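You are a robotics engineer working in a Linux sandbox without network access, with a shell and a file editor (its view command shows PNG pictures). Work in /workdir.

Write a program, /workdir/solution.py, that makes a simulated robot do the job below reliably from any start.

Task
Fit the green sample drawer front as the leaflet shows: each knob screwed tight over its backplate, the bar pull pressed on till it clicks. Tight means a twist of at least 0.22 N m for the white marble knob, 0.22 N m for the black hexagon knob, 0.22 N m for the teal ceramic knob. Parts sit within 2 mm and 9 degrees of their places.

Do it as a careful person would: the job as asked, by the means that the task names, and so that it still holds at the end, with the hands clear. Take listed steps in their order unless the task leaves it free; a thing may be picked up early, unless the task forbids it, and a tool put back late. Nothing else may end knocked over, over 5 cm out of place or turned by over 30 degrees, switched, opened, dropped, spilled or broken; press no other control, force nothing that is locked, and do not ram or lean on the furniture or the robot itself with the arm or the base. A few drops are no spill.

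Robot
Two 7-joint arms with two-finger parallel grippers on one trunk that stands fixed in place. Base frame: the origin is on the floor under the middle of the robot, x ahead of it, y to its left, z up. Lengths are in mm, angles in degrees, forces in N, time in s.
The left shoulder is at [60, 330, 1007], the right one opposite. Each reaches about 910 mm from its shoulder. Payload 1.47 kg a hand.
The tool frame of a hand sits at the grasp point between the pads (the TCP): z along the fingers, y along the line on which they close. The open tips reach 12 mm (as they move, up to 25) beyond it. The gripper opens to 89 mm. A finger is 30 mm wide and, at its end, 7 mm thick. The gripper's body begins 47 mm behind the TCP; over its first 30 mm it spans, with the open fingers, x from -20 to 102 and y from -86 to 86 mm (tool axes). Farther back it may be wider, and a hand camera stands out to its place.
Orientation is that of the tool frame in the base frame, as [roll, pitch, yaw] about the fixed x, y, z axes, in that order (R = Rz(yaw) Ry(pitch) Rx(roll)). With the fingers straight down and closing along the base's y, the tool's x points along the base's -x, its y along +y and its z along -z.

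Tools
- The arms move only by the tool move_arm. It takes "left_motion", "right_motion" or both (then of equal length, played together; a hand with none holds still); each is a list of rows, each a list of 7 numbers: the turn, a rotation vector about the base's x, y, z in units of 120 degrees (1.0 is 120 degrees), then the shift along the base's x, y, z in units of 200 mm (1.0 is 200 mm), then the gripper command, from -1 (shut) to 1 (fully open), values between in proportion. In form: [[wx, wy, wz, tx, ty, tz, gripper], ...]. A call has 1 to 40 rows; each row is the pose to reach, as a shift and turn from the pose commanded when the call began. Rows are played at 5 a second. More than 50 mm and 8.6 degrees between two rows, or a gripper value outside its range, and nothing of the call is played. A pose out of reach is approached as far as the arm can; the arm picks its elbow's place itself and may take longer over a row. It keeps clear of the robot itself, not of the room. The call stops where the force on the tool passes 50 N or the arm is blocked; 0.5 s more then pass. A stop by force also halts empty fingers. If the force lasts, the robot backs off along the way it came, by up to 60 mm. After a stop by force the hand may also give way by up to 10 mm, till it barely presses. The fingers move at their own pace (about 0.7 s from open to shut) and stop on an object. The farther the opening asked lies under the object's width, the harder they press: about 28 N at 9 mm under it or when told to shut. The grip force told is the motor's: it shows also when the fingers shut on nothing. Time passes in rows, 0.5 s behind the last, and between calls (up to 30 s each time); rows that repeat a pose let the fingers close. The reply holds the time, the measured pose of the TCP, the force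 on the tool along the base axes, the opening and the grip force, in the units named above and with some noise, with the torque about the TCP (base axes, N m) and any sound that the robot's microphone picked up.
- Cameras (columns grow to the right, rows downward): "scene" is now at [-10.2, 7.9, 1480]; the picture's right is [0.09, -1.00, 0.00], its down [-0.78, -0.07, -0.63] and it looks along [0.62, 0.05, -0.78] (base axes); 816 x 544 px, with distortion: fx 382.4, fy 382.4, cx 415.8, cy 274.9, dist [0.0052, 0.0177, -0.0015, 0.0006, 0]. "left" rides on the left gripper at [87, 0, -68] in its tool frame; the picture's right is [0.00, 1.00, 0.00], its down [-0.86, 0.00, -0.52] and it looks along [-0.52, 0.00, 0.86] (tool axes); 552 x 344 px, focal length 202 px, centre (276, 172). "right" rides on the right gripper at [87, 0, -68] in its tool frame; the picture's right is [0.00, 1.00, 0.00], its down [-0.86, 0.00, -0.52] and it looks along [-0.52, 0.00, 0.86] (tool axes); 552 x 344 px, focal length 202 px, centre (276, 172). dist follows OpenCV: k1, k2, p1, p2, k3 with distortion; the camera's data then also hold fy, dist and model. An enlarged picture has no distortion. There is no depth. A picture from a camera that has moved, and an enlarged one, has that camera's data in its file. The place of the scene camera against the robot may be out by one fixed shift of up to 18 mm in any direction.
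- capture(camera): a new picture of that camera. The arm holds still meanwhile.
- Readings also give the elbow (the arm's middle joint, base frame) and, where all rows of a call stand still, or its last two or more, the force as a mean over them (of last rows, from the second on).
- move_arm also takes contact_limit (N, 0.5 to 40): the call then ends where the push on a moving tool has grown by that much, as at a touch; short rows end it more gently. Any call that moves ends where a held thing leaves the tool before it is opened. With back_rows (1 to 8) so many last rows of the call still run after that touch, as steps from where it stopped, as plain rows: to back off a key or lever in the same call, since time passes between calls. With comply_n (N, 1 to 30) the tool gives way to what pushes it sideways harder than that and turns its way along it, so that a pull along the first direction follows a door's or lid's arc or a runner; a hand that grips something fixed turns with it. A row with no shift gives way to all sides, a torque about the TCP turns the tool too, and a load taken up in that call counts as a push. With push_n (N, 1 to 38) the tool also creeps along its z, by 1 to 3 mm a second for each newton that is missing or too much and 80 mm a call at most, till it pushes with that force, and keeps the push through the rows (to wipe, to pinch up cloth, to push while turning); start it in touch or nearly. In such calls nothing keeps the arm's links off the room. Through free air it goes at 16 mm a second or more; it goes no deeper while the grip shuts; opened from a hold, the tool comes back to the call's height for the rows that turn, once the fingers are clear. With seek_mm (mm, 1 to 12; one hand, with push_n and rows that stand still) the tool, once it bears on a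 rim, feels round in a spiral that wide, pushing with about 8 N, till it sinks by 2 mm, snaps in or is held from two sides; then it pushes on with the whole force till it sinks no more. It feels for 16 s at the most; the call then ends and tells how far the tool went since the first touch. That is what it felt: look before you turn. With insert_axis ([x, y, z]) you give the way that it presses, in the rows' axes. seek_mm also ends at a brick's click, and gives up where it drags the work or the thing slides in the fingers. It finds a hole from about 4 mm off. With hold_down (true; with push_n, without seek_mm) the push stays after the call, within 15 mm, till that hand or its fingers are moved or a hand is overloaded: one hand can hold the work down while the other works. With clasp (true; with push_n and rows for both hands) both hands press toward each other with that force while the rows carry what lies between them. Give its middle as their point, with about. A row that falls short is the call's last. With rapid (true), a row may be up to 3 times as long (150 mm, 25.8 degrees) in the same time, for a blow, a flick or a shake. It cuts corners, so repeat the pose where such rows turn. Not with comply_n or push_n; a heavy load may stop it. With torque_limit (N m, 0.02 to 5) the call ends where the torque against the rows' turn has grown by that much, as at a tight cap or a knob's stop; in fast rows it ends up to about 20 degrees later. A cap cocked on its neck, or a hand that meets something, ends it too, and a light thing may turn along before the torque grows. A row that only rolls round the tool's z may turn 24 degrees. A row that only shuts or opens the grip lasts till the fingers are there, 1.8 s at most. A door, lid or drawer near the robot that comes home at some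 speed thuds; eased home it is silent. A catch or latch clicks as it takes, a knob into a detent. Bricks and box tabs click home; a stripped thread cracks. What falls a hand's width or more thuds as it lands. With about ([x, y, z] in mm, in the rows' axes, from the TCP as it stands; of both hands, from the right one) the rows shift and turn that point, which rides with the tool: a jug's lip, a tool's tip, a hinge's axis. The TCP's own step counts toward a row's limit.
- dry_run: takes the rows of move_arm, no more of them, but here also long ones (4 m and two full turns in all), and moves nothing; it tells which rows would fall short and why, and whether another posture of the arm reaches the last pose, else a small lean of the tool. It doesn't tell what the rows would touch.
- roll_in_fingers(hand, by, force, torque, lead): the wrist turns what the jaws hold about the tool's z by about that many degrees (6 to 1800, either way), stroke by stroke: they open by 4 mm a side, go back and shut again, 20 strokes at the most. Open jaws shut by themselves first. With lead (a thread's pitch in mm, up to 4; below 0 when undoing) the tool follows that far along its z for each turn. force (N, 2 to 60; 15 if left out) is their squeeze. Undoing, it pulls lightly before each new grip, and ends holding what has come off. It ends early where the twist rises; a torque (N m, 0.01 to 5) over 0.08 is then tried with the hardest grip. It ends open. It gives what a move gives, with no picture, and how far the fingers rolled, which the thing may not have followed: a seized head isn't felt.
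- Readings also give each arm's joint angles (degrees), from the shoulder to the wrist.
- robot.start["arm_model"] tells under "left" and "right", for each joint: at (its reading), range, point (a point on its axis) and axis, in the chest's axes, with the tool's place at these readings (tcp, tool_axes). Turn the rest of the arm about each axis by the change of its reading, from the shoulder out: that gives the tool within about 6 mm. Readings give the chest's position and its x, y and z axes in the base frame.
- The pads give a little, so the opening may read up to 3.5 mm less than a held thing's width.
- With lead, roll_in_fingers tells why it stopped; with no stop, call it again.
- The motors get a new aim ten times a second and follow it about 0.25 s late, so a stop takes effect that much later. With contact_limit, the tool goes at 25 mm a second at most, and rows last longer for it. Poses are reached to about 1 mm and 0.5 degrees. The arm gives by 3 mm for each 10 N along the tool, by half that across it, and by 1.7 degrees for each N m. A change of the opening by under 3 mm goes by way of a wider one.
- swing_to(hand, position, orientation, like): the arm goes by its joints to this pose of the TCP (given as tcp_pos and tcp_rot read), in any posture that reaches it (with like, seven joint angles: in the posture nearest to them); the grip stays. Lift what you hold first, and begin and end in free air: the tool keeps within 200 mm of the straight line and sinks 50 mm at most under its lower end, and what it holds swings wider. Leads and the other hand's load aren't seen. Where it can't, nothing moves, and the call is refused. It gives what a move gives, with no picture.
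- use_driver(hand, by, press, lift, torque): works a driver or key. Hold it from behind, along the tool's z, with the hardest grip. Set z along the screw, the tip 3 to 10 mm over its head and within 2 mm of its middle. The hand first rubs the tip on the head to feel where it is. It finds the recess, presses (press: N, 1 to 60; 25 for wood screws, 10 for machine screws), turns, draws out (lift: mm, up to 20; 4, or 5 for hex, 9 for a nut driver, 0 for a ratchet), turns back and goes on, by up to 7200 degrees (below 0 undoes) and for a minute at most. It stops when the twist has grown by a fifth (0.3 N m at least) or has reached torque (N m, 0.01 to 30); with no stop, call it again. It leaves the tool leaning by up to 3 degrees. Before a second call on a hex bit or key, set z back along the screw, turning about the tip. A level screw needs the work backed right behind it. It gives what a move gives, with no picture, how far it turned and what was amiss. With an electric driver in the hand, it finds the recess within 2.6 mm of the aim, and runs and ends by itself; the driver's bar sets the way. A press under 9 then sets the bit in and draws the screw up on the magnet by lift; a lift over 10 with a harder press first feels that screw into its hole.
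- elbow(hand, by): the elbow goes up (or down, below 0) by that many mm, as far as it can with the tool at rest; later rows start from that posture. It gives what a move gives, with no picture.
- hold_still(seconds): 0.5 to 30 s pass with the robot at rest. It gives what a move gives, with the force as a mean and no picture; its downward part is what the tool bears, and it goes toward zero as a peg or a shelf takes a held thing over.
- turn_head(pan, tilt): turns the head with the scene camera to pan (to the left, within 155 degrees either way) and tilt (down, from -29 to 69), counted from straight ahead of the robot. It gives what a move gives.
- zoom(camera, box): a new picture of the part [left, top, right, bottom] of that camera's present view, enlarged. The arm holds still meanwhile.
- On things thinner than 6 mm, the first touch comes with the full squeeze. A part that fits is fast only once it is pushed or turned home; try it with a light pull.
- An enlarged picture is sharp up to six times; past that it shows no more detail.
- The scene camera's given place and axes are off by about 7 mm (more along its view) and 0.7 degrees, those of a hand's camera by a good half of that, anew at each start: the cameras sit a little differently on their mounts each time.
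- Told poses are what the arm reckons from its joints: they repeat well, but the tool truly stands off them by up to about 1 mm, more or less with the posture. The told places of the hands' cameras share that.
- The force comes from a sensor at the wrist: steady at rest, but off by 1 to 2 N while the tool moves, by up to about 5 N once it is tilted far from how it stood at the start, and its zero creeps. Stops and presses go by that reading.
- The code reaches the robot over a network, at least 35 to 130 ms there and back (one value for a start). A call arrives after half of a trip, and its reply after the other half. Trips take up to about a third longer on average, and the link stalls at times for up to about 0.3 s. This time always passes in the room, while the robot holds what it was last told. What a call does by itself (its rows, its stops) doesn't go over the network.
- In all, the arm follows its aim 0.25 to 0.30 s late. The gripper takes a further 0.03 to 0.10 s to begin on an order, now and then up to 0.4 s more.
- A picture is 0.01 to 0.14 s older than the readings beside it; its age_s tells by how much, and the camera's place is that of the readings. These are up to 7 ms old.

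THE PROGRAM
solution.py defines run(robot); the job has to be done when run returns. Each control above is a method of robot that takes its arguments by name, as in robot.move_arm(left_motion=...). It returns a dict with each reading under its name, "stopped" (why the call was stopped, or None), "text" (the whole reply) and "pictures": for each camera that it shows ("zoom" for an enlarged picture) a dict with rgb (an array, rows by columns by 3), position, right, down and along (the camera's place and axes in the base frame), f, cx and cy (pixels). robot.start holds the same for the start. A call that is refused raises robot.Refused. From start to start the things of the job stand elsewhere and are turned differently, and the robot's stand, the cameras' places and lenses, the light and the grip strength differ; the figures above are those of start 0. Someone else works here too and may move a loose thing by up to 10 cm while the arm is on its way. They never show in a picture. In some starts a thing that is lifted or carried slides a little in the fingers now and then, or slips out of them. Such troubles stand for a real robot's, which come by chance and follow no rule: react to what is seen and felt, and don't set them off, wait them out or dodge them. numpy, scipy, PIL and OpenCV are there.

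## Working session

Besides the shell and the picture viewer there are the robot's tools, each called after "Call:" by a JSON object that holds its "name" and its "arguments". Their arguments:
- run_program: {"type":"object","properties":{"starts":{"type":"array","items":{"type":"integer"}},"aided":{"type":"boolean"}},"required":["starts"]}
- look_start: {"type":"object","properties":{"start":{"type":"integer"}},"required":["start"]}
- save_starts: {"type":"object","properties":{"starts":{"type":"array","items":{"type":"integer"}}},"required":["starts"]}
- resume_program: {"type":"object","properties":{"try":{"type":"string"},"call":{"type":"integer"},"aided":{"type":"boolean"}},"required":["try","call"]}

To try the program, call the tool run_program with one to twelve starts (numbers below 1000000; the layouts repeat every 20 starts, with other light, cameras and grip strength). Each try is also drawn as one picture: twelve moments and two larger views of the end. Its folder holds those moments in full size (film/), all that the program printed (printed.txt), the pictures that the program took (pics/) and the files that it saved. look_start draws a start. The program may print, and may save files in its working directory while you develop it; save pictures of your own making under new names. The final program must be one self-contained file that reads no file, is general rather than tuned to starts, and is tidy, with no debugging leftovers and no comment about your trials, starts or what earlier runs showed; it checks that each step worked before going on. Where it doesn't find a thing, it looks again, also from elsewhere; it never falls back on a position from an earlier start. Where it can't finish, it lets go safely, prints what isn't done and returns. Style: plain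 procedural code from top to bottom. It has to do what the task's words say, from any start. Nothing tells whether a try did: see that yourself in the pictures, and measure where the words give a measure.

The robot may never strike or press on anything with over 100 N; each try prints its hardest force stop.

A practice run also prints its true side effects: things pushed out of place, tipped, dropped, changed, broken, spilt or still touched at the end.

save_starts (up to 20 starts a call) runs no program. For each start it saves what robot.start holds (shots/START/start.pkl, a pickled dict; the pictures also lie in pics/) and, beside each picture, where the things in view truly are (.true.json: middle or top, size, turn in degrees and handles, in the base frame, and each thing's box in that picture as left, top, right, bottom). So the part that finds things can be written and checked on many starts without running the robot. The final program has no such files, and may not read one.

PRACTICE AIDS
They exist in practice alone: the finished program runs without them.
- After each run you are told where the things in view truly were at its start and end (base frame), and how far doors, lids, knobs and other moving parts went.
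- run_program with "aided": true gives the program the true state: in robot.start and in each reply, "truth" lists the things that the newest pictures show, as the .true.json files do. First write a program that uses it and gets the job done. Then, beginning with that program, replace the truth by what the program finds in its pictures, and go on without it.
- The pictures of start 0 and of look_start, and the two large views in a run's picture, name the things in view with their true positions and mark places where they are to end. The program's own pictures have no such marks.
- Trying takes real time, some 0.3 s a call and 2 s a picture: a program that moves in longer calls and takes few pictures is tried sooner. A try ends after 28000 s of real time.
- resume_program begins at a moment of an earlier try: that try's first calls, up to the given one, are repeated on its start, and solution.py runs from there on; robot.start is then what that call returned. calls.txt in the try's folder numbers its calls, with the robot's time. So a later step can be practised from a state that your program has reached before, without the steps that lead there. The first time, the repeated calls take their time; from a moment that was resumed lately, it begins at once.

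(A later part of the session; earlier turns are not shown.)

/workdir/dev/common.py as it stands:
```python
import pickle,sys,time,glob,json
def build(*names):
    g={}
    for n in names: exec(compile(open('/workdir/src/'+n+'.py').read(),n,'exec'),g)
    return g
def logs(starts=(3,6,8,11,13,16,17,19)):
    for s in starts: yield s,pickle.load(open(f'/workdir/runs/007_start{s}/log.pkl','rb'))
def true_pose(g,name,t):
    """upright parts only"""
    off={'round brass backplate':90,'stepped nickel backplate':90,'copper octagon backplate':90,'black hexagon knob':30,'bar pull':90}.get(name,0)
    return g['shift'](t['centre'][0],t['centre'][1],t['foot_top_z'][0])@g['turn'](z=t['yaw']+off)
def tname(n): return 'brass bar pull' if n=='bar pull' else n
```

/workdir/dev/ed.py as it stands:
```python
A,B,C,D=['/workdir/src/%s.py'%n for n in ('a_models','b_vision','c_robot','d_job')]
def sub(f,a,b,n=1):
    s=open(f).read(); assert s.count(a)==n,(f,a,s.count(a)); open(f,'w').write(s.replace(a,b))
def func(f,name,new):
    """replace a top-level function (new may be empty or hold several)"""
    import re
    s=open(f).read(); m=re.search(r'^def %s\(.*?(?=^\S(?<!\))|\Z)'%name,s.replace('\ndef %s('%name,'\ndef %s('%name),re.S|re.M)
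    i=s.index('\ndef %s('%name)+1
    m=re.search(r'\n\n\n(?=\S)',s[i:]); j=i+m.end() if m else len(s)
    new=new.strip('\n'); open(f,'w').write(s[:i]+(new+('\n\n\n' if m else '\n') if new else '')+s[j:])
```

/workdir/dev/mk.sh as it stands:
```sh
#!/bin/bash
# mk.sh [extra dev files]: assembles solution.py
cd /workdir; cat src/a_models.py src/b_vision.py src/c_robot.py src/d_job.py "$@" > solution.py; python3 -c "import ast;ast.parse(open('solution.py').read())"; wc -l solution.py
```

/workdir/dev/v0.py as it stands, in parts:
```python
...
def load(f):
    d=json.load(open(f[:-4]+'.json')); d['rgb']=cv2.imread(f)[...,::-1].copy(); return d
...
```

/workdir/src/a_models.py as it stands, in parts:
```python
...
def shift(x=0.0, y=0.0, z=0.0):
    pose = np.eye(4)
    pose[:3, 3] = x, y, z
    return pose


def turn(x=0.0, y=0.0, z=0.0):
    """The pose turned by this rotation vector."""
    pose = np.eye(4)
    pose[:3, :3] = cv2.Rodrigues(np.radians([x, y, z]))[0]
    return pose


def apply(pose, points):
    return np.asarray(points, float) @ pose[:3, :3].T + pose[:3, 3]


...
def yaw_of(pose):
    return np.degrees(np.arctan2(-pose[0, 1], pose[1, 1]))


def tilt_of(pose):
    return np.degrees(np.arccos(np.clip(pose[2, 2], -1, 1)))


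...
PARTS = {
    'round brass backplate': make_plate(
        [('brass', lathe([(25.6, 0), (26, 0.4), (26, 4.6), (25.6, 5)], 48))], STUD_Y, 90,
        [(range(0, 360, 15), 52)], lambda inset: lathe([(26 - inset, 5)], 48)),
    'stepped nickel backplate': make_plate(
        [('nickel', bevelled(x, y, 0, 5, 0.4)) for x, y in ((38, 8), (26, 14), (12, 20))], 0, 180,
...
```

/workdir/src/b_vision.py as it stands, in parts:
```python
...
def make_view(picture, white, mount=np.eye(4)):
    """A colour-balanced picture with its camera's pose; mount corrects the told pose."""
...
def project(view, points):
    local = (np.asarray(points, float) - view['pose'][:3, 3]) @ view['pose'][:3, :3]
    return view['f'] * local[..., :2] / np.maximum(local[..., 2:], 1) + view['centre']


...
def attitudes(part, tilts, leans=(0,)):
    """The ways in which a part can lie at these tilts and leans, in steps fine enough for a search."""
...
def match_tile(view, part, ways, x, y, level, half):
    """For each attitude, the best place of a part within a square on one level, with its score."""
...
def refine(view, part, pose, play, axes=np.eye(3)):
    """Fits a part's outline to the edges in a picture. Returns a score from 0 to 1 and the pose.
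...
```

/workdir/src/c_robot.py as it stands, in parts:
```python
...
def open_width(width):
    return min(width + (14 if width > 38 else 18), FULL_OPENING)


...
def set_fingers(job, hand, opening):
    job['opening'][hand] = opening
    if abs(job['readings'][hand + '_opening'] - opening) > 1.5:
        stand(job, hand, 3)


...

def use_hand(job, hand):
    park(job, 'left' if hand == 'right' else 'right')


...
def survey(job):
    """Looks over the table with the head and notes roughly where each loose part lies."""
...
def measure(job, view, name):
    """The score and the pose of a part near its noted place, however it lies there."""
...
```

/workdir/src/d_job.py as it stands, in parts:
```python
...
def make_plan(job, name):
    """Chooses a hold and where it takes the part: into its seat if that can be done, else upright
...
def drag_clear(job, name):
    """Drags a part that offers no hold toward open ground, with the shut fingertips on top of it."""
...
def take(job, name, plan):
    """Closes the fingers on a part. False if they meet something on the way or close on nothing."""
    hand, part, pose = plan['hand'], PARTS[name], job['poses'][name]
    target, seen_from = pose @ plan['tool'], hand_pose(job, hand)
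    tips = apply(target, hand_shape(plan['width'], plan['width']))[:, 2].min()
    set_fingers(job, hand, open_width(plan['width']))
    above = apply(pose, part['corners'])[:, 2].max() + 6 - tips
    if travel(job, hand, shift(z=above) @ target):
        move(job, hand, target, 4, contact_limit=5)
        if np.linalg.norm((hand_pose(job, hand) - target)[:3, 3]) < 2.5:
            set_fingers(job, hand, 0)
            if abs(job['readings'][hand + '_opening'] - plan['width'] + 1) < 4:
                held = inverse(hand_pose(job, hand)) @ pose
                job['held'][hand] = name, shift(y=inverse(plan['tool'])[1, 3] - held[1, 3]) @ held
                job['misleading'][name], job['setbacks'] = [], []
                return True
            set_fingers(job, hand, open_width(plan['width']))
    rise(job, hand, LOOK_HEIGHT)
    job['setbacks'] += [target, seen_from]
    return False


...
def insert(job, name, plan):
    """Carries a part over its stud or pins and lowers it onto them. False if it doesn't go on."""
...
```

```bash
cd /workdir && cat > /tmp/e.py <<'EOF'
import sys; sys.path.insert(0,'/workdir/dev')
from ed import *
sub(D,"""    set_fingers(job, hand, open_width(plan['width']))
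    above =""","""    use_hand(job, hand)
    set_fingers(job, hand, open_width(plan['width']))
    above =""")
EOF
python3 /tmp/e.py; cat > dev/t10.py <<'EOF'
from common import *
import v0
G=build('a_models','b_vision','c_robot','d_job'); globals().update(G)
np.set_printoptions(precision=1,suppress=True,linewidth=200)
cal=pickle.load(open('/tmp/cal.pkl','rb'))
G['park']=lambda *a:None; G['can_follow']=lambda *a:True
for fn in ('use_hand','set_fingers','rise','move'): G[fn]=lambda *a,**k:None
G['travel']=lambda j,h,t:print('   travel',h,t[:3,3],yaw_of(t).round(),tilt_of(t).round())
for s,L in logs((3,8,17)):
    w,m,f=cal[s]['scene']; T=L[-1][2]
    vs=[make_view(p['zoom'],w,m) for tag,p,_,r in L if tag=='survey']
    G['table_views']=lambda j:vs
    job=dict(front=dict(scene=f,left=f,right=f),table=740.,leaflet=None,rack=None,poses={},held={},fitted=[],setbacks=[],misleading={n:[] for n in PARTS})
    t0=time.time(); survey(job); print(s,'survey',round(time.time()-t0,1))
    for tag,p,TT,r in L:
        for n in PARTS:
            if tag.startswith('look ') and tname(n) in tag:
                h='left' if 'plate' in tag else 'right'; w,m,_=cal[s][h]; P=true_pose(G,n,TT[tname(n)])
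                e0=job['poses'][n][:3,3]-P[:3,3]; t0=time.time()
                sc,pose=measure(job,make_view(p['zoom'],w,m),n); t1=time.time()
                job['poses'][n]=pose; pl=make_plan(job,n); t2=time.time()
                print('  ',n[:6],e0,round(float(sc),2),pose[:3,3]-P[:3,3],tilt_of(pose).round(1),round(t1-t0,1),round(t2-t1,1),pl and (pl['hand'],pl['seats'],pl['lean']))
    n='stepped nickel backplate'
    for y,z,t in ((207,4,6),(205,4,25),(195,8,-30),(230,7,15)):
        job['poses'][n]=f@shift(20,y,z-24)@turn(x=t); t0=time.time(); pl=make_plan(job,n); print('  gap',y,pl and (pl['hand'],pl['seats'],pl['lean'],pl['width']),round(time.time()-t0,1))
        t0=time.time(); drag_clear(job,n); print('   to',job['setbacks'].pop()[:3,3],round(time.time()-t0,1))
EOF
cd dev && python3 t10.py
```

```text
3 survey 12.7
   round  [-0.7  0.  -0.2] 0.97 [-0.4  0.1 -0.2] 0.1 0.2 0.2 ('left', True, 0)Traceback (most recent call last):
  File "/workdir/dev/t10.py", line 19, in <module>
    e0=job['poses'][n][:3,3]-P[:3,3]; t0=time.time()
       ~~~~~~~~~~~~^^^
KeyError: 'stepped nickel backplate'
```

```bash
cd /workdir && cat > dev/t11.py <<'EOF'
from common import *
import v0
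G=build('a_models','b_vision','c_robot','d_job'); globals().update(G)
np.set_printoptions(precision=1,suppress=True,linewidth=200)
cal=pickle.load(open('/tmp/cal.pkl','rb'))
G['park']=lambda *a:None
_scan=scan; S={}
def scan(job,view,name,tilts,*a):
    r=_scan(job,view,name,tilts,*a); S.setdefault(name,[]).append(round(float(r[0]),2)); return r
G['scan']=scan
for s,L in logs():
    w,m,f=cal[s]['scene']; T={}
    for x in L: T.update(x[2])
    vs=[make_view(p['zoom'],w,m) for tag,p,_,r in L if tag=='survey']
    G['table_views']=lambda j:vs
    job=dict(front=dict(scene=f,left=f,right=f),table=740.,leaflet=None,rack=None,poses={},held={},fitted=[],setbacks=[],misleading={n:[] for n in PARTS})
    S.clear(); t0=time.time(); survey(job); print(s,'survey',round(time.time()-t0,1))
    for n in PARTS:
        P=true_pose(G,n,T[tname(n)]); print('   ',n[:6],S[n],job['poses'][n][:3,3]-P[:3,3] if n in job['poses'] else None)
EOF
cd dev && python3 t11.py
```

```text
3 survey 12.9
    round  [0.0, 0.76, 0.0] [-0.7  0.  -0.2]
    steppe [0.17, 0.23, 0.17, 0.19, 0.27, 0.18] None
    copper [0.0, 0.56, 0.0] [-1.1 -0.6  0.7]
    white  [0.08, 0.04, 0.73] [96.4  2.   4.4]
    black  [0.0, 0.0, 0.81] [ 5.8 -3.7 13.4]
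    teal c [0.06, 0.0, 0.73] [ 261.7 -102.7    6.3]
    bar pu [0.0, 0.0, 0.9] [ 12.6 244.    1. ]
6 survey 13.9
    round  [0.0, 0.75, 0.0] [-1.7  0.1  0.8]
    steppe [0.16, 0.17, 0.16, 0.18, 0.2, 0.19] None
    copper [0.0, 0.62, 0.0] [-1.2 -0.1  0.6]
    white  [0.07, 0.08, 0.71] [191.4 -61.1  11.4]
    black  [0.0, 0.0, 0.82] [ 118.2 -250.8    7.9]
    teal c [0.06, 0.0, 0.65] [ 319.5 -159.    11.8]
    bar pu [0.05, 0.0, 0.69] [ 2.  -1.8  0.9]
8 survey 12.5
    round  [0.0, 0.75, 0.0] [-0.8  0.2 -0.2]
    steppe [0.16, 0.16, 0.21, 0.16, 0.25, 0.21] None
    copper [0.0, 0.6, 0.0] [-1.4 -0.4  0.6]
    white  [0.07, 0.07, 0.67] [ 1.  -0.7  0.2]
    black  [0.0, 0.0, 0.82] [ 112.1 -225.1    4.9]
    teal c [0.06, 0.0, 0.68] [ 202.  -111.     2.3]
    bar pu [0.0, 0.0, 0.84] [ 67.5 206.9   1.9]
11 survey 11.2
    round  [0.0, 0.77, 0.0] [-0.6  0.3 -0.2]
    steppe [0.17, 0.18, 0.17, 0.19, 0.18, 0.19] None
    copper [0.0, 0.58, 0.0] [-0.3  0.1 -0.4]
    white  [0.05, 0.04, 0.75] [ 0.2 -0.2  0.1]
    black  [0.0, 0.0, 0.8] [44.  34.7  0.3]
    teal c [0.05, 0.0, 0.76] [-0.5 -0.7  0.1]
    bar pu [0.03, 0.0, 0.81] [67.3 90.4 -0.1]
13 survey 12.6
    round  [0.0, 0.76, 0.0] [-0.8  0.3 -0.2]
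    steppe [0.15, 0.19, 0.2, 0.14, 0.19, 0.2] None
    copper [0.0, 0.63, 0.0] [-1.2 -0.3  0.7]
    white  [0.07, 0.07, 0.64] [218.8  61.9   8.2]
    black  [0.0, 0.0, 0.66] [ 105.  -218.7    7.9]
    teal c [0.06, 0.0, 0.61] [ -31.3 -650.9    8.3]
    bar pu [0.03, 0.0, 0.84] [57.8 75.8  0.7]
16 survey 12.3
    round  [0.0, 0.74, 0.0] [-1.5 -0.2  0.8]
    steppe [0.16, 0.17, 0.18, 0.18, 0.2, 0.22] None
    copper [0.0, 0.5, 0.0, 0.0, 0.53, 0.0] [-0.9 -0.2  5.6]
    white  [0.07, 0.05, 0.7] [154.9 -87.4   0.4]
    black  [0.0, 0.0, 0.81] [ 298.2 -219.4    8.1]
    teal c [0.08, 0.0, 0.67] [ 329.6 -113.3    7. ]
    bar pu [0.04, 0.0, 0.86] [  3.  -10.3   0.3]
17 survey 13.0
    round  [0.0, 0.78, 0.0] [-1.   0.3 -0.2]
    steppe [0.16, 0.19, 0.21, 0.17, 0.27, 0.21] None
    copper [0.0, 0.61, 0.0] [-0.3  0.3 -0.4]
    white  [0.08, 0.08, 0.74] [242.1 -26.2  11.4]
    black  [0.0, 0.0, 0.83] [294.5 -91.8   0. ]
    teal c [0.07, 0.0, 0.75] [ 224.  -126.3   12.3]
    bar pu [0.0, 0.0, 0.85] [161.  164.4   1.2]
19 survey 13.2
    round  [0.0, 0.78, 0.0] [-0.8  0.2 -0.2]
    steppe [0.16, 0.18, 0.17, 0.14, 0.27, 0.18] None
    copper [0.0, 0.48, 0.0, 0.0, 0.52, 0.0] [-1.1 -0.3  5.6]
    white  [0.08, 0.08, 0.74] [273.3 -11.9   0.4]
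    black  [0.0, 0.0, 0.84] [ 118.5 -240.7   -0. ]
    teal c [0.06, 0.0, 0.73] [197.6 -62.3   9.3]
    bar pu [0.0, 0.0, 0.89] [ 92.  139.7   0.2]
```

```bash
cd /workdir && cat > dev/t12.py <<'EOF'
from common import *
import v0
G=build('a_models','b_vision','c_robot','d_job'); globals().update(G)
np.set_printoptions(precision=1,suppress=True,linewidth=200)
cal=pickle.load(open('/tmp/cal.pkl','rb'))
n='stepped nickel backplate'; part=PARTS[n]; ims=[]
for s,L in logs((3,6,8,17)):
    w,m,f=cal[s]['scene']; T=L[-1][2]
    T={}
    for x in L: T.update(x[2])
    v=[make_view(p['zoom'],w,m) for tag,p,_,r in L if tag=='survey'][1]
    P=true_pose(G,n,T[n]); c=apply(f,(-30,475,0))
    for lev in (740,748,755):
        found=sorted(match_tile(v,part,attitudes(part,(0,)),c[0],c[1],lev,95),key=lambda m:-m[0])[:3]
        print(s,lev,[(round(a,2),(b-P)[:3,3]) for a,b in found], [round(float(refine(v,part,b,(5,5,.5,3,3,10))[0]),2) for a,b in found])
    print(refine(v,part,P,(5,5,.5,3,3,10))[0])
    u=project(v,P[:3,3]).astype(int); ims.append(cv2.resize((v['image'][u[1]-60:u[1]+60,u[0]-70:u[0]+70]*190).clip(0,255).astype(np.uint8),None,fx=2,fy=2))
cv2.imwrite('/tmp/a.png',np.hstack(ims)[...,::-1])
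EOF
cd dev && python3 t12.py
```

```text
3 740 [] []
3 748 [] []
3 755 [] []
0.0Traceback (most recent call last):
  File "/workdir/dev/t12.py", line 17, in <module>
    u=project(v,P[:3,3]).astype(int); ims.append(cv2.resize((v['image'][u[1]-60:u[1]+60,u[0]-70:u[0]+70]*190).clip(0,255).astype(np.uint8),None,fx=2,fy=2))
                                                 ~~~~~~~~~~^^^^^^^^^^^^^^^^^^^^^^^^^^^^^^^^^^^^^^^^^^^^^^^^^^^^^^^^^^^^^^^^^^^^^^^^^^^^^^^^^^^^^^^^^^^^^^^
cv2.error: OpenCV(4.12.0) /io/opencv/modules/imgproc/src/resize.cpp:4208: error: (-215:Assertion failed) !ssize.empty() in function 'resize'
```

View /tmp/a.png

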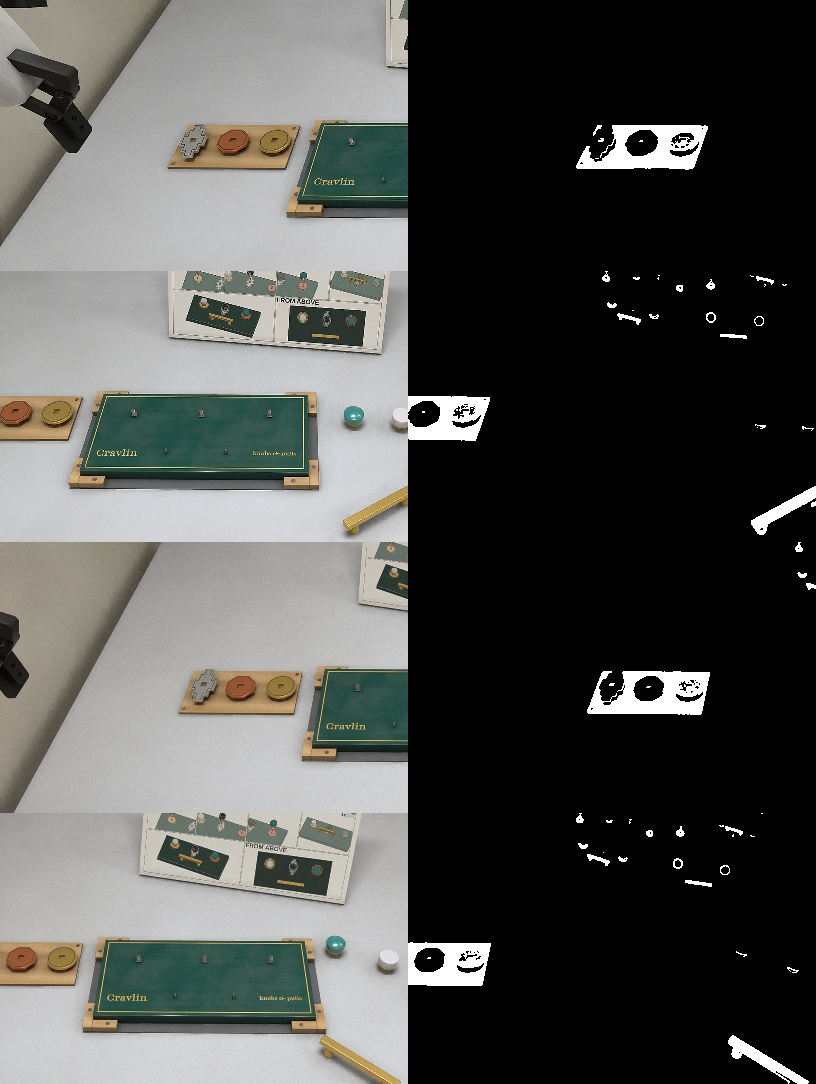

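```bash
cd /workdir/dev && sed -i "s/G\['table_views'\]=lambda j:vs/G['table_views']=lambda j:[vs[1],vs[0],vs[2]]/" t10.py t11.py && python3 t11.py | grep -E "survey|round|stepp|copper" & (cd /workdir/dev; sleep 1; python3 t10.py > /tmp/o10.txt 2>&1); wait; cat /tmp/o10.txt
```

```text
3 survey 12.1
    round  [0.0, 0.79, 0.0] [-0.7  0.1 -0.2]
    steppe [0.16, 0.71, 0.17] [-1.1 -0.7  0.9]
    copper [0.0, 0.64, 0.0] [-1.3 -0.3  0.7]
6 survey 13.5
    round  [0.0, 0.72, 0.0] [-0.8  0.3 -0.2]
    steppe [0.16, 0.61, 0.16] [-1.8  0.   0.9]
    copper [0.0, 0.66, 0.0] [-1.5 -0.1  0.7]
8 survey 12.7
    round  [0.0, 0.76, 0.0] [-1.6 -0.4  0.8]
    steppe [0.16, 0.65, 0.21] [-1.1 -0.7  0.9]
    copper [0.0, 0.66, 0.0] [-1.4 -0.4  0.7]
11 survey 11.2
    round  [0.0, 0.76, 0.0] [-0.7  0.4 -0.2]
    steppe [0.18, 0.7, 0.17] [-1.4 -0.3  0.9]
    copper [0.0, 0.63, 0.0] [-0.3  0.5 -0.4]
13 survey 11.6
    round  [0.0, 0.73, 0.0] [-1.5 -0.3  0.8]
    steppe [0.14, 0.62, 0.2] [-1.5 -0.6  0.9]
    copper [0.0, 0.65, 0.0] [-1.1 -0.3  0.7]
16 survey 12.3
    round  [0.0, 0.76, 0.0] [-0.7  0.5 -0.2]
    steppe [0.14, 0.65, 0.18] [-1.1 -0.1  0.9]
    copper [0.0, 0.65, 0.0] [-1.3  0.   0.7]
17 survey 13.1
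    round  [0.0, 0.76, 0.0] [-1.   0.2 -0.2]
    steppe [0.17, 0.7, 0.21] [-1.1 -0.3  0.9]
    copper [0.0, 0.63, 0.0] [-0.3  0.3 -0.3]
19 survey 13.2
    round  [0.0, 0.76, 0.0] [-0.7  0.2 -0.2]
    steppe [0.17, 0.72, 0.17] [-0.4  0.4 -0.1]
    copper [0.0, 0.6, 0.0] [-0.1  0.4 -0.3]
3 survey 12.3
   round  [-0.7  0.1 -0.2] 0.97 [-0.4  0.1 -0.2] 0.1 0.2 0.2 ('left', True, 0)
   steppe [-1.1 -0.7  0.9] 0.94 [-0.6  1.1 -0.4] 0.2 0.8 0.1 ('left', True, 0)
   copper [-1.3 -0.3  0.7] 0.93 [-0.2 -0.8 -0.3] 0.2 0.2 0.1 ('left', True, 0)
   white  [-0.6  0.   0.4] 0.84 [-1.3 -0.9  0.2] 0.5 0.3 4.9 ('right', False, -5)
   black  [-1.2 -0.7  0.4] 0.86 [-2.3 -0.6 -0.4] 0.2 0.3 2.0 ('right', False, 0)
   teal c [-0.3 -0.7  0.3] 0.84 [-1.4 -0.7 -0.4] 0.1 0.3 0.3 ('right', True, 0)
   bar pu [-0.4 -0.  -0. ] 0.9 [-2.2 -0.5 -0.4] 1.0 0.9 0.1 ('left', True, 0)
  gap 207 ('left', False, 5, 76) 0.9
   travel left [635.  356.7 783.8] -0.0 0.0
   to [577.  372.3 774.1] 0.4
  gap 205 ('left', False, -5, 76) 1.0
   travel left [635.  353.9 789.6] -0.0 0.0
   to [583.  383.9 777.5] 0.4
  gap 195 None 1.0
   travel left [635.  346.2 794.9] -0.0 0.0
   to [583.  376.2 782.2] 0.3
  gap 230 None 1.0
   travel left [621.2 371.4 783.9] 30.0 40.0
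   to [561.2 371.4 773. ] 0.3
8 survey 12.9
   round  [-1.6 -0.4  0.8] 0.97 [-0.   1.4 -0.5] 0.0 0.3 0.2 ('left', True, 0)
   steppe [-1.1 -0.7  0.9] 0.95 [ 0.9  1.  -0.3] 0.3 0.8 0.1 ('left', True, 0)
   copper [-1.4 -0.4  0.7] 0.98 [ 0.6  0.2 -0.4] 0.2 0.2 0.1 ('left', True, 0)
   white  [ 1.  -0.7  0.2] 0.98 [1.4 0.2 0.2] 0.8 0.3 1.6 ('right', False, -10)
   black  [-0.9 -1.1 -0.1] 0.93 [ 0.2 -0.2  0.2] 0.3 0.3 1.6 ('right', False, 0)
   teal c [-1.   0.   0.3] 0.94 [ 0.1  0.6 -0.4] 0.2 0.3 0.2 ('right', True, 0)
   bar pu [-0.5  0.9  0.9] 0.94 [ 0.8  0.4 -0.3] 0.6 0.9 0.1 ('left', True, 0)
  gap 207 ('left', False, -5, 76) 0.9
   travel left [635.  306.7 783.8] -0.0 0.0
   to [577.  322.3 774.1] 0.3
  gap 205 ('left', True, 0, 76) 0.5
   travel left [635.  303.9 789.6] -0.0 0.0
   to [583.  333.9 777.5] 0.4
  gap 195 None 0.9
   travel left [635.  296.2 794.9] -0.0 0.0
   to [583.  326.2 782.2] 0.3
  gap 230 None 1.0
   travel left [621.2 321.4 783.9] 30.0 40.0
   to [561.2 321.4 773. ] 0.3
17 survey 13.3
   round  [-1.   0.2 -0.2] 0.97 [-0.1  0.8 -0.3] 0.0 0.3 0.2 ('left', True, 0)
   steppe [-1.1 -0.3  0.9] 0.94 [ 1.4  1.2 -0.1] 0.3 0.9 0.1 ('left', True, 0)
   copper [-0.3  0.3 -0.3] 0.98 [ 0.4 -0.4 -0.3] 0.1 0.2 0.6 ('left', False, 0)
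   white  [ 0.1 -0.2  0.4] 0.8 [2.3 1.2 0. ] 0.2 0.3 4.2 ('right', False, 0)
   black  [-0.5 -0.8  0. ] 0.85 [ 1.4  0.7 -0.3] 0.3 0.3 1.1 ('right', False, -5)
   teal c [-1.  -0.3  0.3] 0.84 [-1.4  1.  -2.6] 3.2 0.3 0.2 ('right', True, 0)
   bar pu [-1.  -0.6  0.2] 0.87 [ 0.5  0.6 -0.7] 0.6 0.9 0.1 ('right', True, 0)
  gap 207 ('left', False, -5, 76) 0.8
   travel left [685.  306.7 783.8] -0.0 0.0
   to [627.  322.3 774.1] 0.4
  gap 205 ('left', True, 0, 76) 0.5
   travel left [685.  303.9 789.6] -0.0 0.0
   to [633.  333.9 777.5] 0.4
  gap 195 None 0.9
   travel left [685.  296.2 794.9] -0.0 0.0
   to [633.  326.2 782.2] 0.3
  gap 230 None 0.9
   travel left [685.  329.4 789.7] -30.0 0.0
   to [627.  344.9 778.8] 0.3
```

```bash
cd /workdir && dev/mk.sh dev/trace.py
```

```text
1455 solution.py
```

Call:
{"name": "run_program", "arguments": {"starts": [1,2,4,5,7,9,11,12,14,16,17,18], "aided": true}}

```text
start 1: the program ran to its end; ended at 1299 s after 439 calls; force stops 0; side effects: none; picture: runs/012_start1/film.png
truly, at the start (base frame, mm): round brass backplate middle [660.0, 253.0, 757.0], turned -90.0 degrees; stepped nickel backplate middle [654.0, 403.0, 757.0], turned -93.0 degrees; copper octagon backplate middle [661.0, 324.0, 757.0], turned -95.0 degrees; white marble knob middle [632.0, -368.0, 755.0], turned -128.0 degrees; black hexagon knob middle [569.0, -461.0, 756.0], turned 12.0 degrees; teal ceramic knob middle [662.0, -297.0, 756.0], turned -61.0 degrees; brass bar pull middle [496.0, -272.0, 756.0], turned 131.0 degrees
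truly, at the end (base frame, mm): round brass backplate middle [649.0, 114.0, 766.0], turned -90.0 degrees; stepped nickel backplate middle [649.0, -1.0, 766.0], turned -90.0 degrees; copper octagon backplate middle [649.0, -115.0, 766.0], turned -90.0 degrees; white marble knob middle [648.0, 114.0, 784.0], turned -64.0 degrees; black hexagon knob middle [648.0, -1.0, 785.0], turned -30.0 degrees; teal ceramic knob middle [648.0, -116.0, 785.0], turned -89.0 degrees; brass bar pull middle [567.0, -1.0, 781.0], turned -90.0 degrees
[647.8, -115.7, 811.1] None
   roll 840.0 None [648.1, -115.6, 809.2] None
   roll 482.0 the twist at the wrist rose to the torque asked for [647.7, -115.5, 806.9] None
[1227  0.1] in_seat teal c True 0.72 off [-0.4 -0.8  1. ] tilt 0.2 yaw 0.0; err [ 0.  -0.   0.7] tilt 0.2/0 yaw 0.0
Fitted: teal ceramic knob
[1230  1.1] look_at bar pu right 0.89 [ 496.  -273.   739.3] err [ 0.1 -0.9 -0.7] tilt 0.5/0 yaw -0.0
[1230  0.1] make_plan right seats=True lean 0 w 14 cost 2.9 place [567.3  -0.2 809.9] yaw 90 tilt 0
[1240  0.1] take True open 14.0
[1246  0.1] look_in_hand True 0.78 [ -0.3   0.2 -49.9] err [-0.9  0.1 -0.8] tilt 0.2/1 yaw 0.0
[1251  0.1] insert True foot 1.1 open 14.0
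   ! move_arm  snap {'push_n': 15}
   ! move_arm  None {'push_n': 25}
   ! move_arm  None {'push_n': 25}
   ! move_arm  None {'push_n': 25}
[1292  0.1] press_home True
[1293  0.3] in_seat bar pu True 0.96 off [-0.6 -0.6 -0.1] tilt 0.2 yaw -0.1; err [-0.3  0.2 -0.4] tilt 0.2/0 yaw -0.0
Fitted: bar pull
                                                                                                                                                                                                                                                                                                                                                                                                                                                                                                                                                                                                                                                                                                                                                                                                                                                                                                                                                                                                                                                                                                                                                                                                                                                                                                                                                                                                                                                                                                                                                            
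END 7 1299.0

start 2: the program ran to its end; ended at 389 s after 235 calls; force stops 0; side effects: none; picture: runs/012_start2/film.png
truly, at the start (base frame, mm): round brass backplate middle [710.0, 303.0, 757.0], turned -90.0 degrees; stepped nickel backplate middle [710.0, 447.0, 757.0], turned -90.0 degrees; copper octagon backplate middle [710.0, 375.0, 757.0], turned -90.0 degrees; white marble knob middle [835.0, -291.0, 755.0], turned -128.0 degrees; black hexagon knob middle [656.0, -348.0, 756.0], turned 71.0 degrees; teal ceramic knob middle [817.0, -168.0, 756.0], turned -103.0 degrees; brass bar pull middle [579.0, -288.0, 756.0], turned -75.0 degrees; sample drawer front middle [665.0, 50.0, 761.0], turned -90.0 degrees
truly, at the end (base frame, mm): round brass backplate middle [699.0, 164.0, 766.0], turned -89.0 degrees; stepped nickel backplate middle [699.0, 50.0, 766.0], turned -90.0 degrees; copper octagon backplate middle [699.0, -65.0, 766.0], turned -90.0 degrees; white marble knob middle [835.0, -291.0, 755.0], turned -128.0 degrees; black hexagon knob middle [656.0, -348.0, 756.0], turned 71.0 degrees; teal ceramic knob middle [817.0, -168.0, 756.0], turned -103.0 degrees; brass bar pull middle [579.0, -288.0, 756.0], turned -75.0 degrees
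 [-0.4 -0.9 -0.8] tilt 0.6/0 yaw 0.3
[ 258  0.0] look_in_hand True 0.98 [ -0.1  -0.6 -25.2] err [-0.6 -0.6 -0.8] tilt 0.2/0 yaw 0.3
[ 263  0.2] insert True foot 1.5 open 50.1
[ 268  0.1] in_seat copper True 0.96 off [-0.3  0.  -0.7] tilt 0.1 yaw -0.1; err [-0.7 -0.8 -1. ] tilt 0.1/0 yaw -0.2
Fitted: copper octagon backplate
[ 271  1.2] look_at white  None 0.15 [ 835.9 -292.9  739.9] err [ 0.5 -1.7 -0.1] tilt 1.6/0 yaw 0.0
[ 279 10.8] survey 0.86 lf [862.  95.] 19 rack True whi [702  52 774] t67 | bla [ 655 -350  740] t1 | tea [ 817 -169  740] t1 | bar [ 578 -288  741] t1
[ 296  3.7] look_at white  None 0.43 [701.8  52.3 774. ] err [-146.7  338.6   24.5] tilt 67.3/0 yaw 0.0
[ 307 11.2] survey 0.86 lf [862.  95.] 19 rack True bla [ 655 -350  740] t2 | tea [ 817 -169  740] t1 | bar [ 578 -288  741] t1
[ 381 24.0] sweep white marble knob [0. 0. 0.]
Stopped: the white marble knob is nowhere to be seen
Not done: white marble knob, black hexagon knob, teal ceramic knob, bar pull
                                                                                                                                                                                                                                                                                                                                                                                                                                                                                                                                                                                                                                                                                                                                                                                                                                                                                                                                                                                                                                                                                                                                                                                                                                                                                                                                                                                                                                                                     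                                                                                       
END 3 388.5

start 4: the program ran to its end; ended at 558 s after 318 calls; force stops 0; side effects: none; picture: runs/012_start4/film.png
truly, at the start (base frame, mm): round brass backplate middle [660.0, 353.0, 757.0], turned -90.0 degrees; stepped nickel backplate middle [664.0, 495.0, 757.0], turned -91.0 degrees; copper octagon backplate middle [661.0, 430.0, 757.0], turned -91.0 degrees; white marble knob middle [718.0, -241.0, 755.0], turned -156.0 degrees; black hexagon knob middle [588.0, -397.0, 756.0], turned -62.0 degrees; teal ceramic knob middle [574.0, -192.0, 756.0], turned -123.0 degrees; brass bar pull middle [483.0, -101.0, 756.0], turned -77.0 degrees; sample drawer front middle [615.0, 100.0, 761.0], turned -90.0 degrees
truly, at the end (base frame, mm): round brass backplate middle [649.0, 214.0, 766.0], turned -90.0 degrees; stepped nickel backplate middle [649.0, 99.0, 766.0], turned 90.0 degrees; copper octagon backplate middle [649.0, -15.0, 766.0], turned -90.0 degrees; white marble knob middle [813.0, 193.0, 755.0], turned -101.0 degrees; black hexagon knob middle [588.0, -397.0, 756.0], turned -62.0 degrees; teal ceramic knob middle [574.0, -192.0, 756.0], turned -123.0 degrees; brass bar pull middle [483.0, -101.0, 756.0], turned -77.0 degrees
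 are shut, and hold nothing [648.4, 215.1, 807.5] None
   roll 0.0 the jaws are shut, and hold nothing [649.4, 216.3, 806.2] None
   roll 0.0 the jaws are shut, and hold nothing [648.5, 216.5, 806.7] None
[ 441  0.0] in_seat white  None 0.01 off [-0.3 -0.7  5.8] tilt 0.0 yaw 0.0; err [-164.4   22.3   34.6] tilt 0.0/180 yaw 0.0
[ 443  0.0] in_seat white  None 0.02 off [-0.3 -0.7  5.8] tilt 0.0 yaw 0.0; err [-164.4   22.3   34.6] tilt 0.0/180 yaw 0.0
[ 447  0.0] in_seat white  None 0.01 off [-0.3 -0.7  5.8] tilt 0.0 yaw 0.0; err [-164.4   22.3   34.6] tilt 0.0/180 yaw 0.0
[ 450  2.2] look_at white  None 0.07 [648.6 215.3 774.6] err [-164.4   22.3   34.6] tilt 0.0/180 yaw 0.0
[ 460 12.3] survey 0.85 lf [824. 124.] -5 rack True bla [ 588 -397  739] t0 | tea [ 574 -192  739] t1 | bar [ 482 -100  740] t1
[ 551 28.9] sweep white marble knob [0. 0. 0.]
Stopped: the white marble knob is nowhere to be seen
Not done: white marble knob, black hexagon knob, teal ceramic knob, bar pull
                                                                                                                                                                                                                                                                                                                                                                                                                                                                                                                                                                                                                                                                                                                                                                                                                                                                                                                                                                                                                                                                                                                                                                                                                                                                                                                                                                                                                                                                     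                                                                                       
END 3 558.0

start 5: the program ran to its end; ended at 1024 s after 355 calls; force stops 0; side effects: none; picture: runs/012_start5/film.png
truly, at the start (base frame, mm): round brass backplate middle [610.0, 303.0, 757.0], turned -90.0 degrees; stepped nickel backplate middle [611.0, 444.0, 757.0], turned -94.0 degrees; copper octagon backplate middle [610.0, 375.0, 757.0], turned -90.0 degrees; white marble knob middle [528.0, -338.0, 755.0], turned -79.0 degrees; black hexagon knob middle [749.0, -349.0, 756.0], turned -3.0 degrees; teal ceramic knob middle [617.0, -252.0, 756.0], turned -112.0 degrees; brass bar pull middle [406.0, -200.0, 756.0], turned -79.0 degrees; sample drawer front middle [565.0, 50.0, 761.0], turned -90.0 degrees
truly, at the end (base frame, mm): round brass backplate middle [598.0, 164.0, 766.0], turned -90.0 degrees; stepped nickel backplate middle [598.0, 50.0, 766.0], turned -90.0 degrees; copper octagon backplate middle [598.0, -65.0, 766.0], turned -90.0 degrees; white marble knob middle [598.0, 165.0, 784.0], turned -65.0 degrees; black hexagon knob middle [598.0, 50.0, 785.0], turned -32.0 degrees; teal ceramic knob middle [598.0, -65.0, 785.0], turned -133.0 degrees; brass bar pull middle [517.0, 50.0, 781.0], turned -90.0 degrees
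9.8] None
   roll 840.0 None [598.4, -64.8, 808.0] None
   roll 496.0 the twist at the wrist rose to the torque asked for [598.1, -64.8, 807.6] None
[ 948  0.1] in_seat teal c True 0.80 off [-0.4  0.   1.4] tilt 0.5 yaw 0.0; err [-0.7  0.3  1.2] tilt 0.5/0 yaw 0.0
Fitted: teal ceramic knob
[ 958  1.2] look_at bar pu left 0.87 [ 401.9 -196.1  731. ] err [-3.6  2.1 -9.1] tilt 6.5/0 yaw -1.3
[ 958  0.1] make_plan left seats=True lean 0 w 14 cost 1.1 place [516.4  49.2 809.6] yaw -90 tilt 0
[ 967  0.1] take True open 14.1
[ 973  0.1] look_in_hand True 0.77 [  4.   -0.5 -39.5] err [-0.7 -0.4 -1.6] tilt 6.7/7 yaw -0.3
[ 977  0.1] insert True foot 0.7 open 14.1
   ! move_arm  snap {'push_n': 15}
   ! move_arm  pop {}
   ! move_arm  snap {'push_n': 25}
   ! move_arm  None {'push_n': 25}
   ! move_arm  None {'push_n': 25}
[1016  0.1] press_home True
[1018  0.3] in_seat bar pu True 0.97 off [ 0.   0.3 -0.3] tilt 1.3 yaw 0.0; err [-1.  -0.5 -0.9] tilt 1.3/0 yaw 0.0
Fitted: bar pull
                                                                                                                                                                                                                                                                                                                                                                                                                                                                                                                                                                                                                                                                                                                                                                                                                                                                                                                                                                                                                                                                                                                                                                                                                                                                                                                                                                                                                                                                      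                                                                                      
END 7 1024.0

start 7: the program ran to its end; ended at 991 s after 357 calls; force stops 0; side effects: none; picture: runs/012_start7/film.png
truly, at the start (base frame, mm): round brass backplate middle [660.0, 303.0, 757.0], turned -90.0 degrees; stepped nickel backplate middle [660.0, 443.0, 757.0], turned -89.0 degrees; copper octagon backplate middle [660.0, 375.0, 757.0], turned -90.0 degrees; white marble knob middle [755.0, -171.0, 755.0], turned -79.0 degrees; black hexagon knob middle [566.0, -270.0, 756.0], turned 82.0 degrees; teal ceramic knob middle [774.0, -105.0, 756.0], turned -96.0 degrees; brass bar pull middle [519.0, -207.0, 756.0], turned 173.0 degrees; sample drawer front middle [615.0, 50.0, 761.0], turned -90.0 degrees
truly, at the end (base frame, mm): round brass backplate middle [648.0, 164.0, 766.0], turned -91.0 degrees; stepped nickel backplate middle [648.0, 49.0, 766.0], turned -90.0 degrees; copper octagon backplate middle [649.0, -66.0, 766.0], turned -90.0 degrees; white marble knob middle [648.0, 165.0, 784.0], turned -53.0 degrees; black hexagon knob middle [648.0, 50.0, 785.0], turned 29.0 degrees; teal ceramic knob middle [648.0, -65.0, 785.0], turned -95.0 degrees; brass bar pull middle [567.0, 50.0, 781.0], turned -90.0 degrees
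1] travel FAILED right at [ 518.4 -206.8  828.3] for [567.2  49.1 832.6] open 0.0
[ 911  0.1] insert False foot 18.8 open 0.0
[ 918  2.4] survey 0.68 lf [879.  39.] 8 rack True bar [ 522 -217  740] t1
[ 926  1.1] look_at bar pu right 0.82 [ 521.7 -217.   739.3] err [-0.5 -1.7 -0.7] tilt 1.2/0 yaw 0.2
[ 926  0.1] make_plan right seats=True lean 0 w 14 cost 1.7 place [567.4  49.1 810. ] yaw 90 tilt 0
[ 934  0.1] take True open 14.0
[ 940  0.1] look_in_hand True 0.77 [  0.    0.1 -45.4] err [ 0.2 -0.2  0.6] tilt 1.3/2 yaw -0.0
   ! move_arm stopped in row 11 (right hand): the force on the tool changed by as mu snap {'contact_limit': 6}
[ 945  0.1] insert True foot 0.7 open 14.0
   ! move_arm  None {'push_n': 15}
   ! move_arm  None {'push_n': 25}
   ! move_arm  None {'push_n': 25}
   ! move_arm  None {'push_n': 25}
[ 984  0.1] press_home True
[ 985  0.4] in_seat bar pu True 0.93 off [ 0.3 -0.1  1.9] tilt 1.5 yaw -0.1; err [ 0.6 -1.5  1.7] tilt 1.5/0 yaw -0.0
Fitted: bar pull
                                                                                                                                                                                                                                                                                                                                                                                                                                                                                                                                                                                                                                                                                                                                                                                                                                                                                                                                                                                                                                                                                                                                                                                                                                                                                                                                                                                                                                                                     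                                                                                       
END 7 991.3

start 9: the program ran to its end; ended at 978 s after 333 calls; force stops 0; side effects: none; picture: runs/012_start9/film.png
truly, at the start (base frame, mm): round brass backplate middle [660.0, 353.0, 757.0], turned -90.0 degrees; stepped nickel backplate middle [655.0, 495.0, 757.0], turned -77.0 degrees; copper octagon backplate middle [660.0, 425.0, 757.0], turned -90.0 degrees; white marble knob middle [753.0, -238.0, 755.0], turned -61.0 degrees; black hexagon knob middle [750.0, -331.0, 756.0], turned -118.0 degrees; teal ceramic knob middle [769.0, -52.0, 756.0], turned 49.0 degrees; brass bar pull middle [567.0, -214.0, 756.0], turned -56.0 degrees; sample drawer front middle [615.0, 100.0, 761.0], turned -90.0 degrees
truly, at the end (base frame, mm): round brass backplate middle [649.0, 214.0, 766.0], turned -90.0 degrees; stepped nickel backplate middle [649.0, 99.0, 766.0], turned -91.0 degrees; copper octagon backplate middle [649.0, -15.0, 766.0], turned -90.0 degrees; white marble knob middle [649.0, 215.0, 784.0], turned -54.0 degrees; black hexagon knob middle [649.0, 100.0, 785.0], turned -87.0 degrees; teal ceramic knob middle [649.0, -15.0, 785.0], turned 44.0 degrees; brass bar pull middle [568.0, 100.0, 781.0], turned 90.0 degrees
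e wrist rose to the torque asked for [649.0, -16.6, 807.0] None
[ 905  0.1] in_seat teal c True 0.67 off [ 0.4 -0.2  0.7] tilt 0.1 yaw 0.0; err [1.3 0.2 0.1] tilt 0.1/0 yaw 0.0
Fitted: teal ceramic knob
[ 909  0.9] look_at bar pu right 0.93 [ 568.  -214.3  738.9] err [ 1.2 -0.3 -1.1] tilt 0.6/0 yaw 0.1
[ 909  0.1] make_plan right seats=True lean 0 w 14 cost 3.1 place [568.9  99.4 809.6] yaw 90 tilt 0
[ 918  0.0] take True open 14.1
[ 924  0.0] look_in_hand True 0.77 [ -0.7  -0.2 -46. ] err [ 1.2 -0.4 -0.8] tilt 0.9/1 yaw 0.5
   ! move_arm stopped in row 11 (right hand): the force on the tool changed by as mu snap {'contact_limit': 6}
[ 930  0.1] insert True foot -0.0 open 14.1
   ! move_arm  None {'push_n': 15}
   ! move_arm  None {'push_n': 25}
   ! move_arm  None {'push_n': 25}
   ! move_arm  None {'push_n': 25}
[ 970  0.1] press_home True
[ 972  0.4] in_seat bar pu True 0.96 off [ 0.5 -0.1  0.4] tilt 0.3 yaw 0.1; err [ 1.3 -0.7 -0.2] tilt 0.3/0 yaw 0.1
Fitted: bar pull
                                                                                                                                                                                                                                                                                                                                                                                                                                                                                                                                                                                                                                                                                                                                                                                                                                                                                                                                                                                                                                                                                                                                                                                                                                                                                                                                                                                                                                                                     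                                                                                       
END 7 978.4

start 11: the program ran to its end; ended at 274 s after 169 calls; force stops 0; side effects: none; picture: runs/012_start11/film.png
truly, at the start (base frame, mm): round brass backplate middle [710.0, 253.0, 757.0], turned -90.0 degrees; stepped nickel backplate middle [712.0, 401.0, 757.0], turned -87.0 degrees; copper octagon backplate middle [710.0, 325.0, 757.0], turned -90.0 degrees; white marble knob middle [808.0, -352.0, 755.0], turned -107.0 degrees; black hexagon knob middle [628.0, -294.0, 756.0], turned -121.0 degrees; teal ceramic knob middle [775.0, -245.0, 756.0], turned -128.0 degrees; brass bar pull middle [508.0, -278.0, 756.0], turned -25.0 degrees; sample drawer front middle [665.0, 0.0, 761.0], turned -90.0 degrees
truly, at the end (base frame, mm): round brass backplate middle [697.0, 114.0, 766.0], turned -90.0 degrees; stepped nickel backplate middle [697.0, -1.0, 766.0], turned -90.0 degrees; copper octagon backplate middle [710.0, 325.0, 757.0], turned -90.0 degrees; white marble knob middle [808.0, -352.0, 755.0], turned -107.0 degrees; black hexagon knob middle [628.0, -294.0, 756.0], turned -121.0 degrees; teal ceramic knob middle [775.0, -245.0, 756.0], turned -128.0 degrees; brass bar pull middle [508.0, -278.0, 756.0], turned -25.0 degrees
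 take True open 40.0
[ 211  0.1] look_in_hand True 0.96 [  5.6   0.1 -23.9] err [-1.2 -0.2  0.1] tilt 0.2/0 yaw -0.6
[ 216  0.1] look_in_hand True 0.96 [  5.9   0.  -24. ] err [-0.9  0.1 -0. ] tilt 0.3/0 yaw -0.1
   ! move_arm  None {'push_n': 8, 'seek_mm': 4}
[ 239  0.2] insert True foot 0.7 open 40.0
[ 243  0.3] in_seat steppe False 0.93 off [-2.  -0.8 -0.5] tilt 0.4 yaw -0.5; err [-1.6 -0.7 -0.4] tilt 0.4/0 yaw -0.6
[ 246  0.3] in_seat steppe False 0.91 off [-2.2 -0.8 -0.9] tilt 0.7 yaw -0.6; err [-1.8 -0.7 -0.8] tilt 0.7/0 yaw -0.7
[ 250  0.3] in_seat steppe False 0.89 off [-2.  -0.6 -1.1] tilt 1.1 yaw -0.3; err [-1.6 -0.5 -1. ] tilt 1.1/0 yaw -0.4
[ 265  0.6] look_at steppe right 0.91 [695.2  -0.7 763.2] err [-1.7  0.3 -0.8] tilt 0.6/0 yaw -0.4
[ 265  1.2] make_plan NONE
Stopped: the stepped nickel backplate lies where no hand can get at it
Not done: stepped nickel backplate, copper octagon backplate, white marble knob, black hexagon knob, teal ceramic knob, bar pull
                                                                                                                                                                                                                                                                                                                                                                                                                                                                                                                                                                                                                                                                                                                                                                                                                                                                                                                                                                                                                                                                                                                                                                                                                                                                                                                                                                                                                                                                     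                                                                                       
END 1 273.9

start 12: the program ran to its end; ended at 1202 s after 493 calls; force stops 0; side effects: none; picture: runs/012_start12/film.png
truly, at the start (base frame, mm): round brass backplate middle [612.0, 404.0, 757.0], turned -92.0 degrees; stepped nickel backplate middle [613.0, 552.0, 757.0], turned -90.0 degrees; copper octagon backplate middle [610.0, 475.0, 757.0], turned -90.0 degrees; white marble knob middle [765.0, -62.0, 755.0], turned -128.0 degrees; black hexagon knob middle [582.0, -329.0, 756.0], turned 129.0 degrees; teal ceramic knob middle [654.0, -134.0, 756.0], turned -79.0 degrees; brass bar pull middle [467.0, -178.0, 756.0], turned -58.0 degrees; sample drawer front middle [565.0, 150.0, 761.0], turned -90.0 degrees
truly, at the end (base frame, mm): round brass backplate middle [599.0, 264.0, 766.0], turned -89.0 degrees; stepped nickel backplate middle [599.0, 150.0, 766.0], turned -90.0 degrees; copper octagon backplate middle [599.0, 35.0, 766.0], turned -90.0 degrees; white marble knob middle [599.0, 264.0, 784.0], turned -128.0 degrees; black hexagon knob middle [599.0, 149.0, 785.0], turned 149.0 degrees; teal ceramic knob middle [599.0, 34.0, 785.0], turned -121.0 degrees; brass bar pull middle [518.0, 149.0, 781.0], turned -90.0 degrees
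wrist rose to the torque asked for [598.1, 34.2, 807.0] None
[1131  0.1] in_seat teal c True 0.79 off [-0.1 -0.5  0.6] tilt 0.3 yaw 0.0; err [ 0.4 -0.3  0.1] tilt 0.3/0 yaw 0.0
Fitted: teal ceramic knob
[1134  1.1] look_at bar pu left 0.96 [ 466.1 -176.7  738.9] err [-1.1  1.3 -1.1] tilt 0.8/0 yaw 0.1
[1134  0.1] make_plan left seats=True lean 0 w 14 cost 1.3 place [517.4 150.2 809.7] yaw -90 tilt 0
[1142  0.1] take True open 13.9
[1149  0.0] look_in_hand True 0.89 [  1.   -0.  -46.2] err [-0.2  0.2 -0.7] tilt 0.5/1 yaw -0.2
   ! move_arm stopped in row 11 (left hand): the force on the tool changed by as muc snap {'contact_limit': 6}
[1154  0.1] insert True foot 0.0 open 13.9
   ! move_arm  None {'push_n': 15}
   ! move_arm  None {'push_n': 25}
   ! move_arm  None {'push_n': 25}
   ! move_arm  None {'push_n': 25}
[1195  0.1] press_home True
[1196  0.4] in_seat bar pu True 0.94 off [ 0.2 -1.1  1.2] tilt 1.1 yaw 0.2; err [-0.4  0.4  0.7] tilt 1.1/0 yaw 0.2
Fitted: bar pull
                                                                                                                                                                                                                                                                                                                                                                                                                                                                                                                                                                                                                                                                                                                                                                                                                                                                                                                                                                                                                                                                                                                                                                                                                                                                                                                                                                                                                                                                      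                                                                                      
END 7 1201.8

start 14: the program ran to its end; ended at 999 s after 359 calls; force stops 0; side effects: none; picture: runs/012_start14/film.png
truly, at the start (base frame, mm): round brass backplate middle [660.0, 303.0, 757.0], turned -90.0 degrees; stepped nickel backplate middle [660.0, 448.0, 757.0], turned -89.0 degrees; copper octagon backplate middle [660.0, 375.0, 757.0], turned -90.0 degrees; white marble knob middle [593.0, -207.0, 755.0], turned -113.0 degrees; black hexagon knob middle [752.0, -274.0, 756.0], turned -163.0 degrees; teal ceramic knob middle [665.0, -253.0, 756.0], turned -177.0 degrees; brass bar pull middle [499.0, -230.0, 756.0], turned -113.0 degrees
truly, at the end (base frame, mm): round brass backplate middle [649.0, 165.0, 766.0], turned -90.0 degrees; stepped nickel backplate middle [648.0, 50.0, 766.0], turned -90.0 degrees; copper octagon backplate middle [649.0, -66.0, 766.0], turned -90.0 degrees; white marble knob middle [649.0, 164.0, 784.0], turned -112.0 degrees; black hexagon knob middle [649.0, 49.0, 785.0], turned 148.0 degrees; teal ceramic knob middle [649.0, -66.0, 785.0], turned 154.0 degrees; brass bar pull middle [568.0, 49.0, 781.0], turned -90.0 degrees
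0 None [648.8, -65.9, 810.3] None
   roll 840.0 None [648.5, -65.7, 809.5] None
   roll 487.0 the twist at the wrist rose to the torque asked for [648.5, -66.1, 806.2] None
[ 930  0.1] in_seat teal c True 0.72 off [ 0.6 -1.1  0.5] tilt 0.2 yaw 0.0; err [ 0.3 -1.   0.3] tilt 0.2/0 yaw 0.0
Fitted: teal ceramic knob
[ 933  1.1] look_at bar pu right 0.93 [ 498.7 -230.5  739.6] err [-0.3 -0.5 -0.4] tilt 0.2/0 yaw 0.1
[ 933  0.1] make_plan right seats=True lean 0 w 14 cost 1.4 place [567.4  48.9 810. ] yaw 90 tilt 0
[ 942  0.1] take True open 13.9
[ 948  0.1] look_in_hand True 0.78 [ -0.6  -0.1 -50.3] err [ 0.2 -1.8 -1.2] tilt 0.5/0 yaw 0.1
[ 953  0.2] insert True foot 0.4 open 13.9
   ! move_arm  snap {'push_n': 15}
   ! move_arm  None {'push_n': 25}
   ! move_arm  None {'push_n': 25}
   ! move_arm  None {'push_n': 25}
[ 991  0.1] press_home True
[ 993  0.4] in_seat bar pu True 0.96 off [ 0.7 -1.1 -0.7] tilt 0.4 yaw 0.1; err [ 0.2 -1.1 -0.9] tilt 0.4/0 yaw 0.2
Fitted: bar pull
                                                                                                                                                                                                                                                                                                                                                                                                                                                                                                                                                                                                                                                                                                                                                                                                                                                                                                                                                                                                                                                                                                                                                                                                                                                                                                                                                                                                                                                                     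                                                                                       
END 7 998.9

start 16: the program ran to its end; ended at 877 s after 292 calls; force stops 0; side effects: none; picture: runs/012_start16/film.png
truly, at the start (base frame, mm): round brass backplate middle [610.0, 203.0, 757.0], turned -90.0 degrees; stepped nickel backplate middle [610.0, 347.0, 757.0], turned -90.0 degrees; copper octagon backplate middle [610.0, 275.0, 757.0], turned -90.0 degrees; white marble knob middle [560.0, -331.0, 755.0], turned 103.0 degrees; black hexagon knob middle [732.0, -389.0, 756.0], turned -159.0 degrees; teal ceramic knob middle [683.0, -314.0, 756.0], turned 25.0 degrees; brass bar pull middle [477.0, -339.0, 756.0], turned -56.0 degrees; sample drawer front middle [565.0, -50.0, 761.0], turned -90.0 degrees
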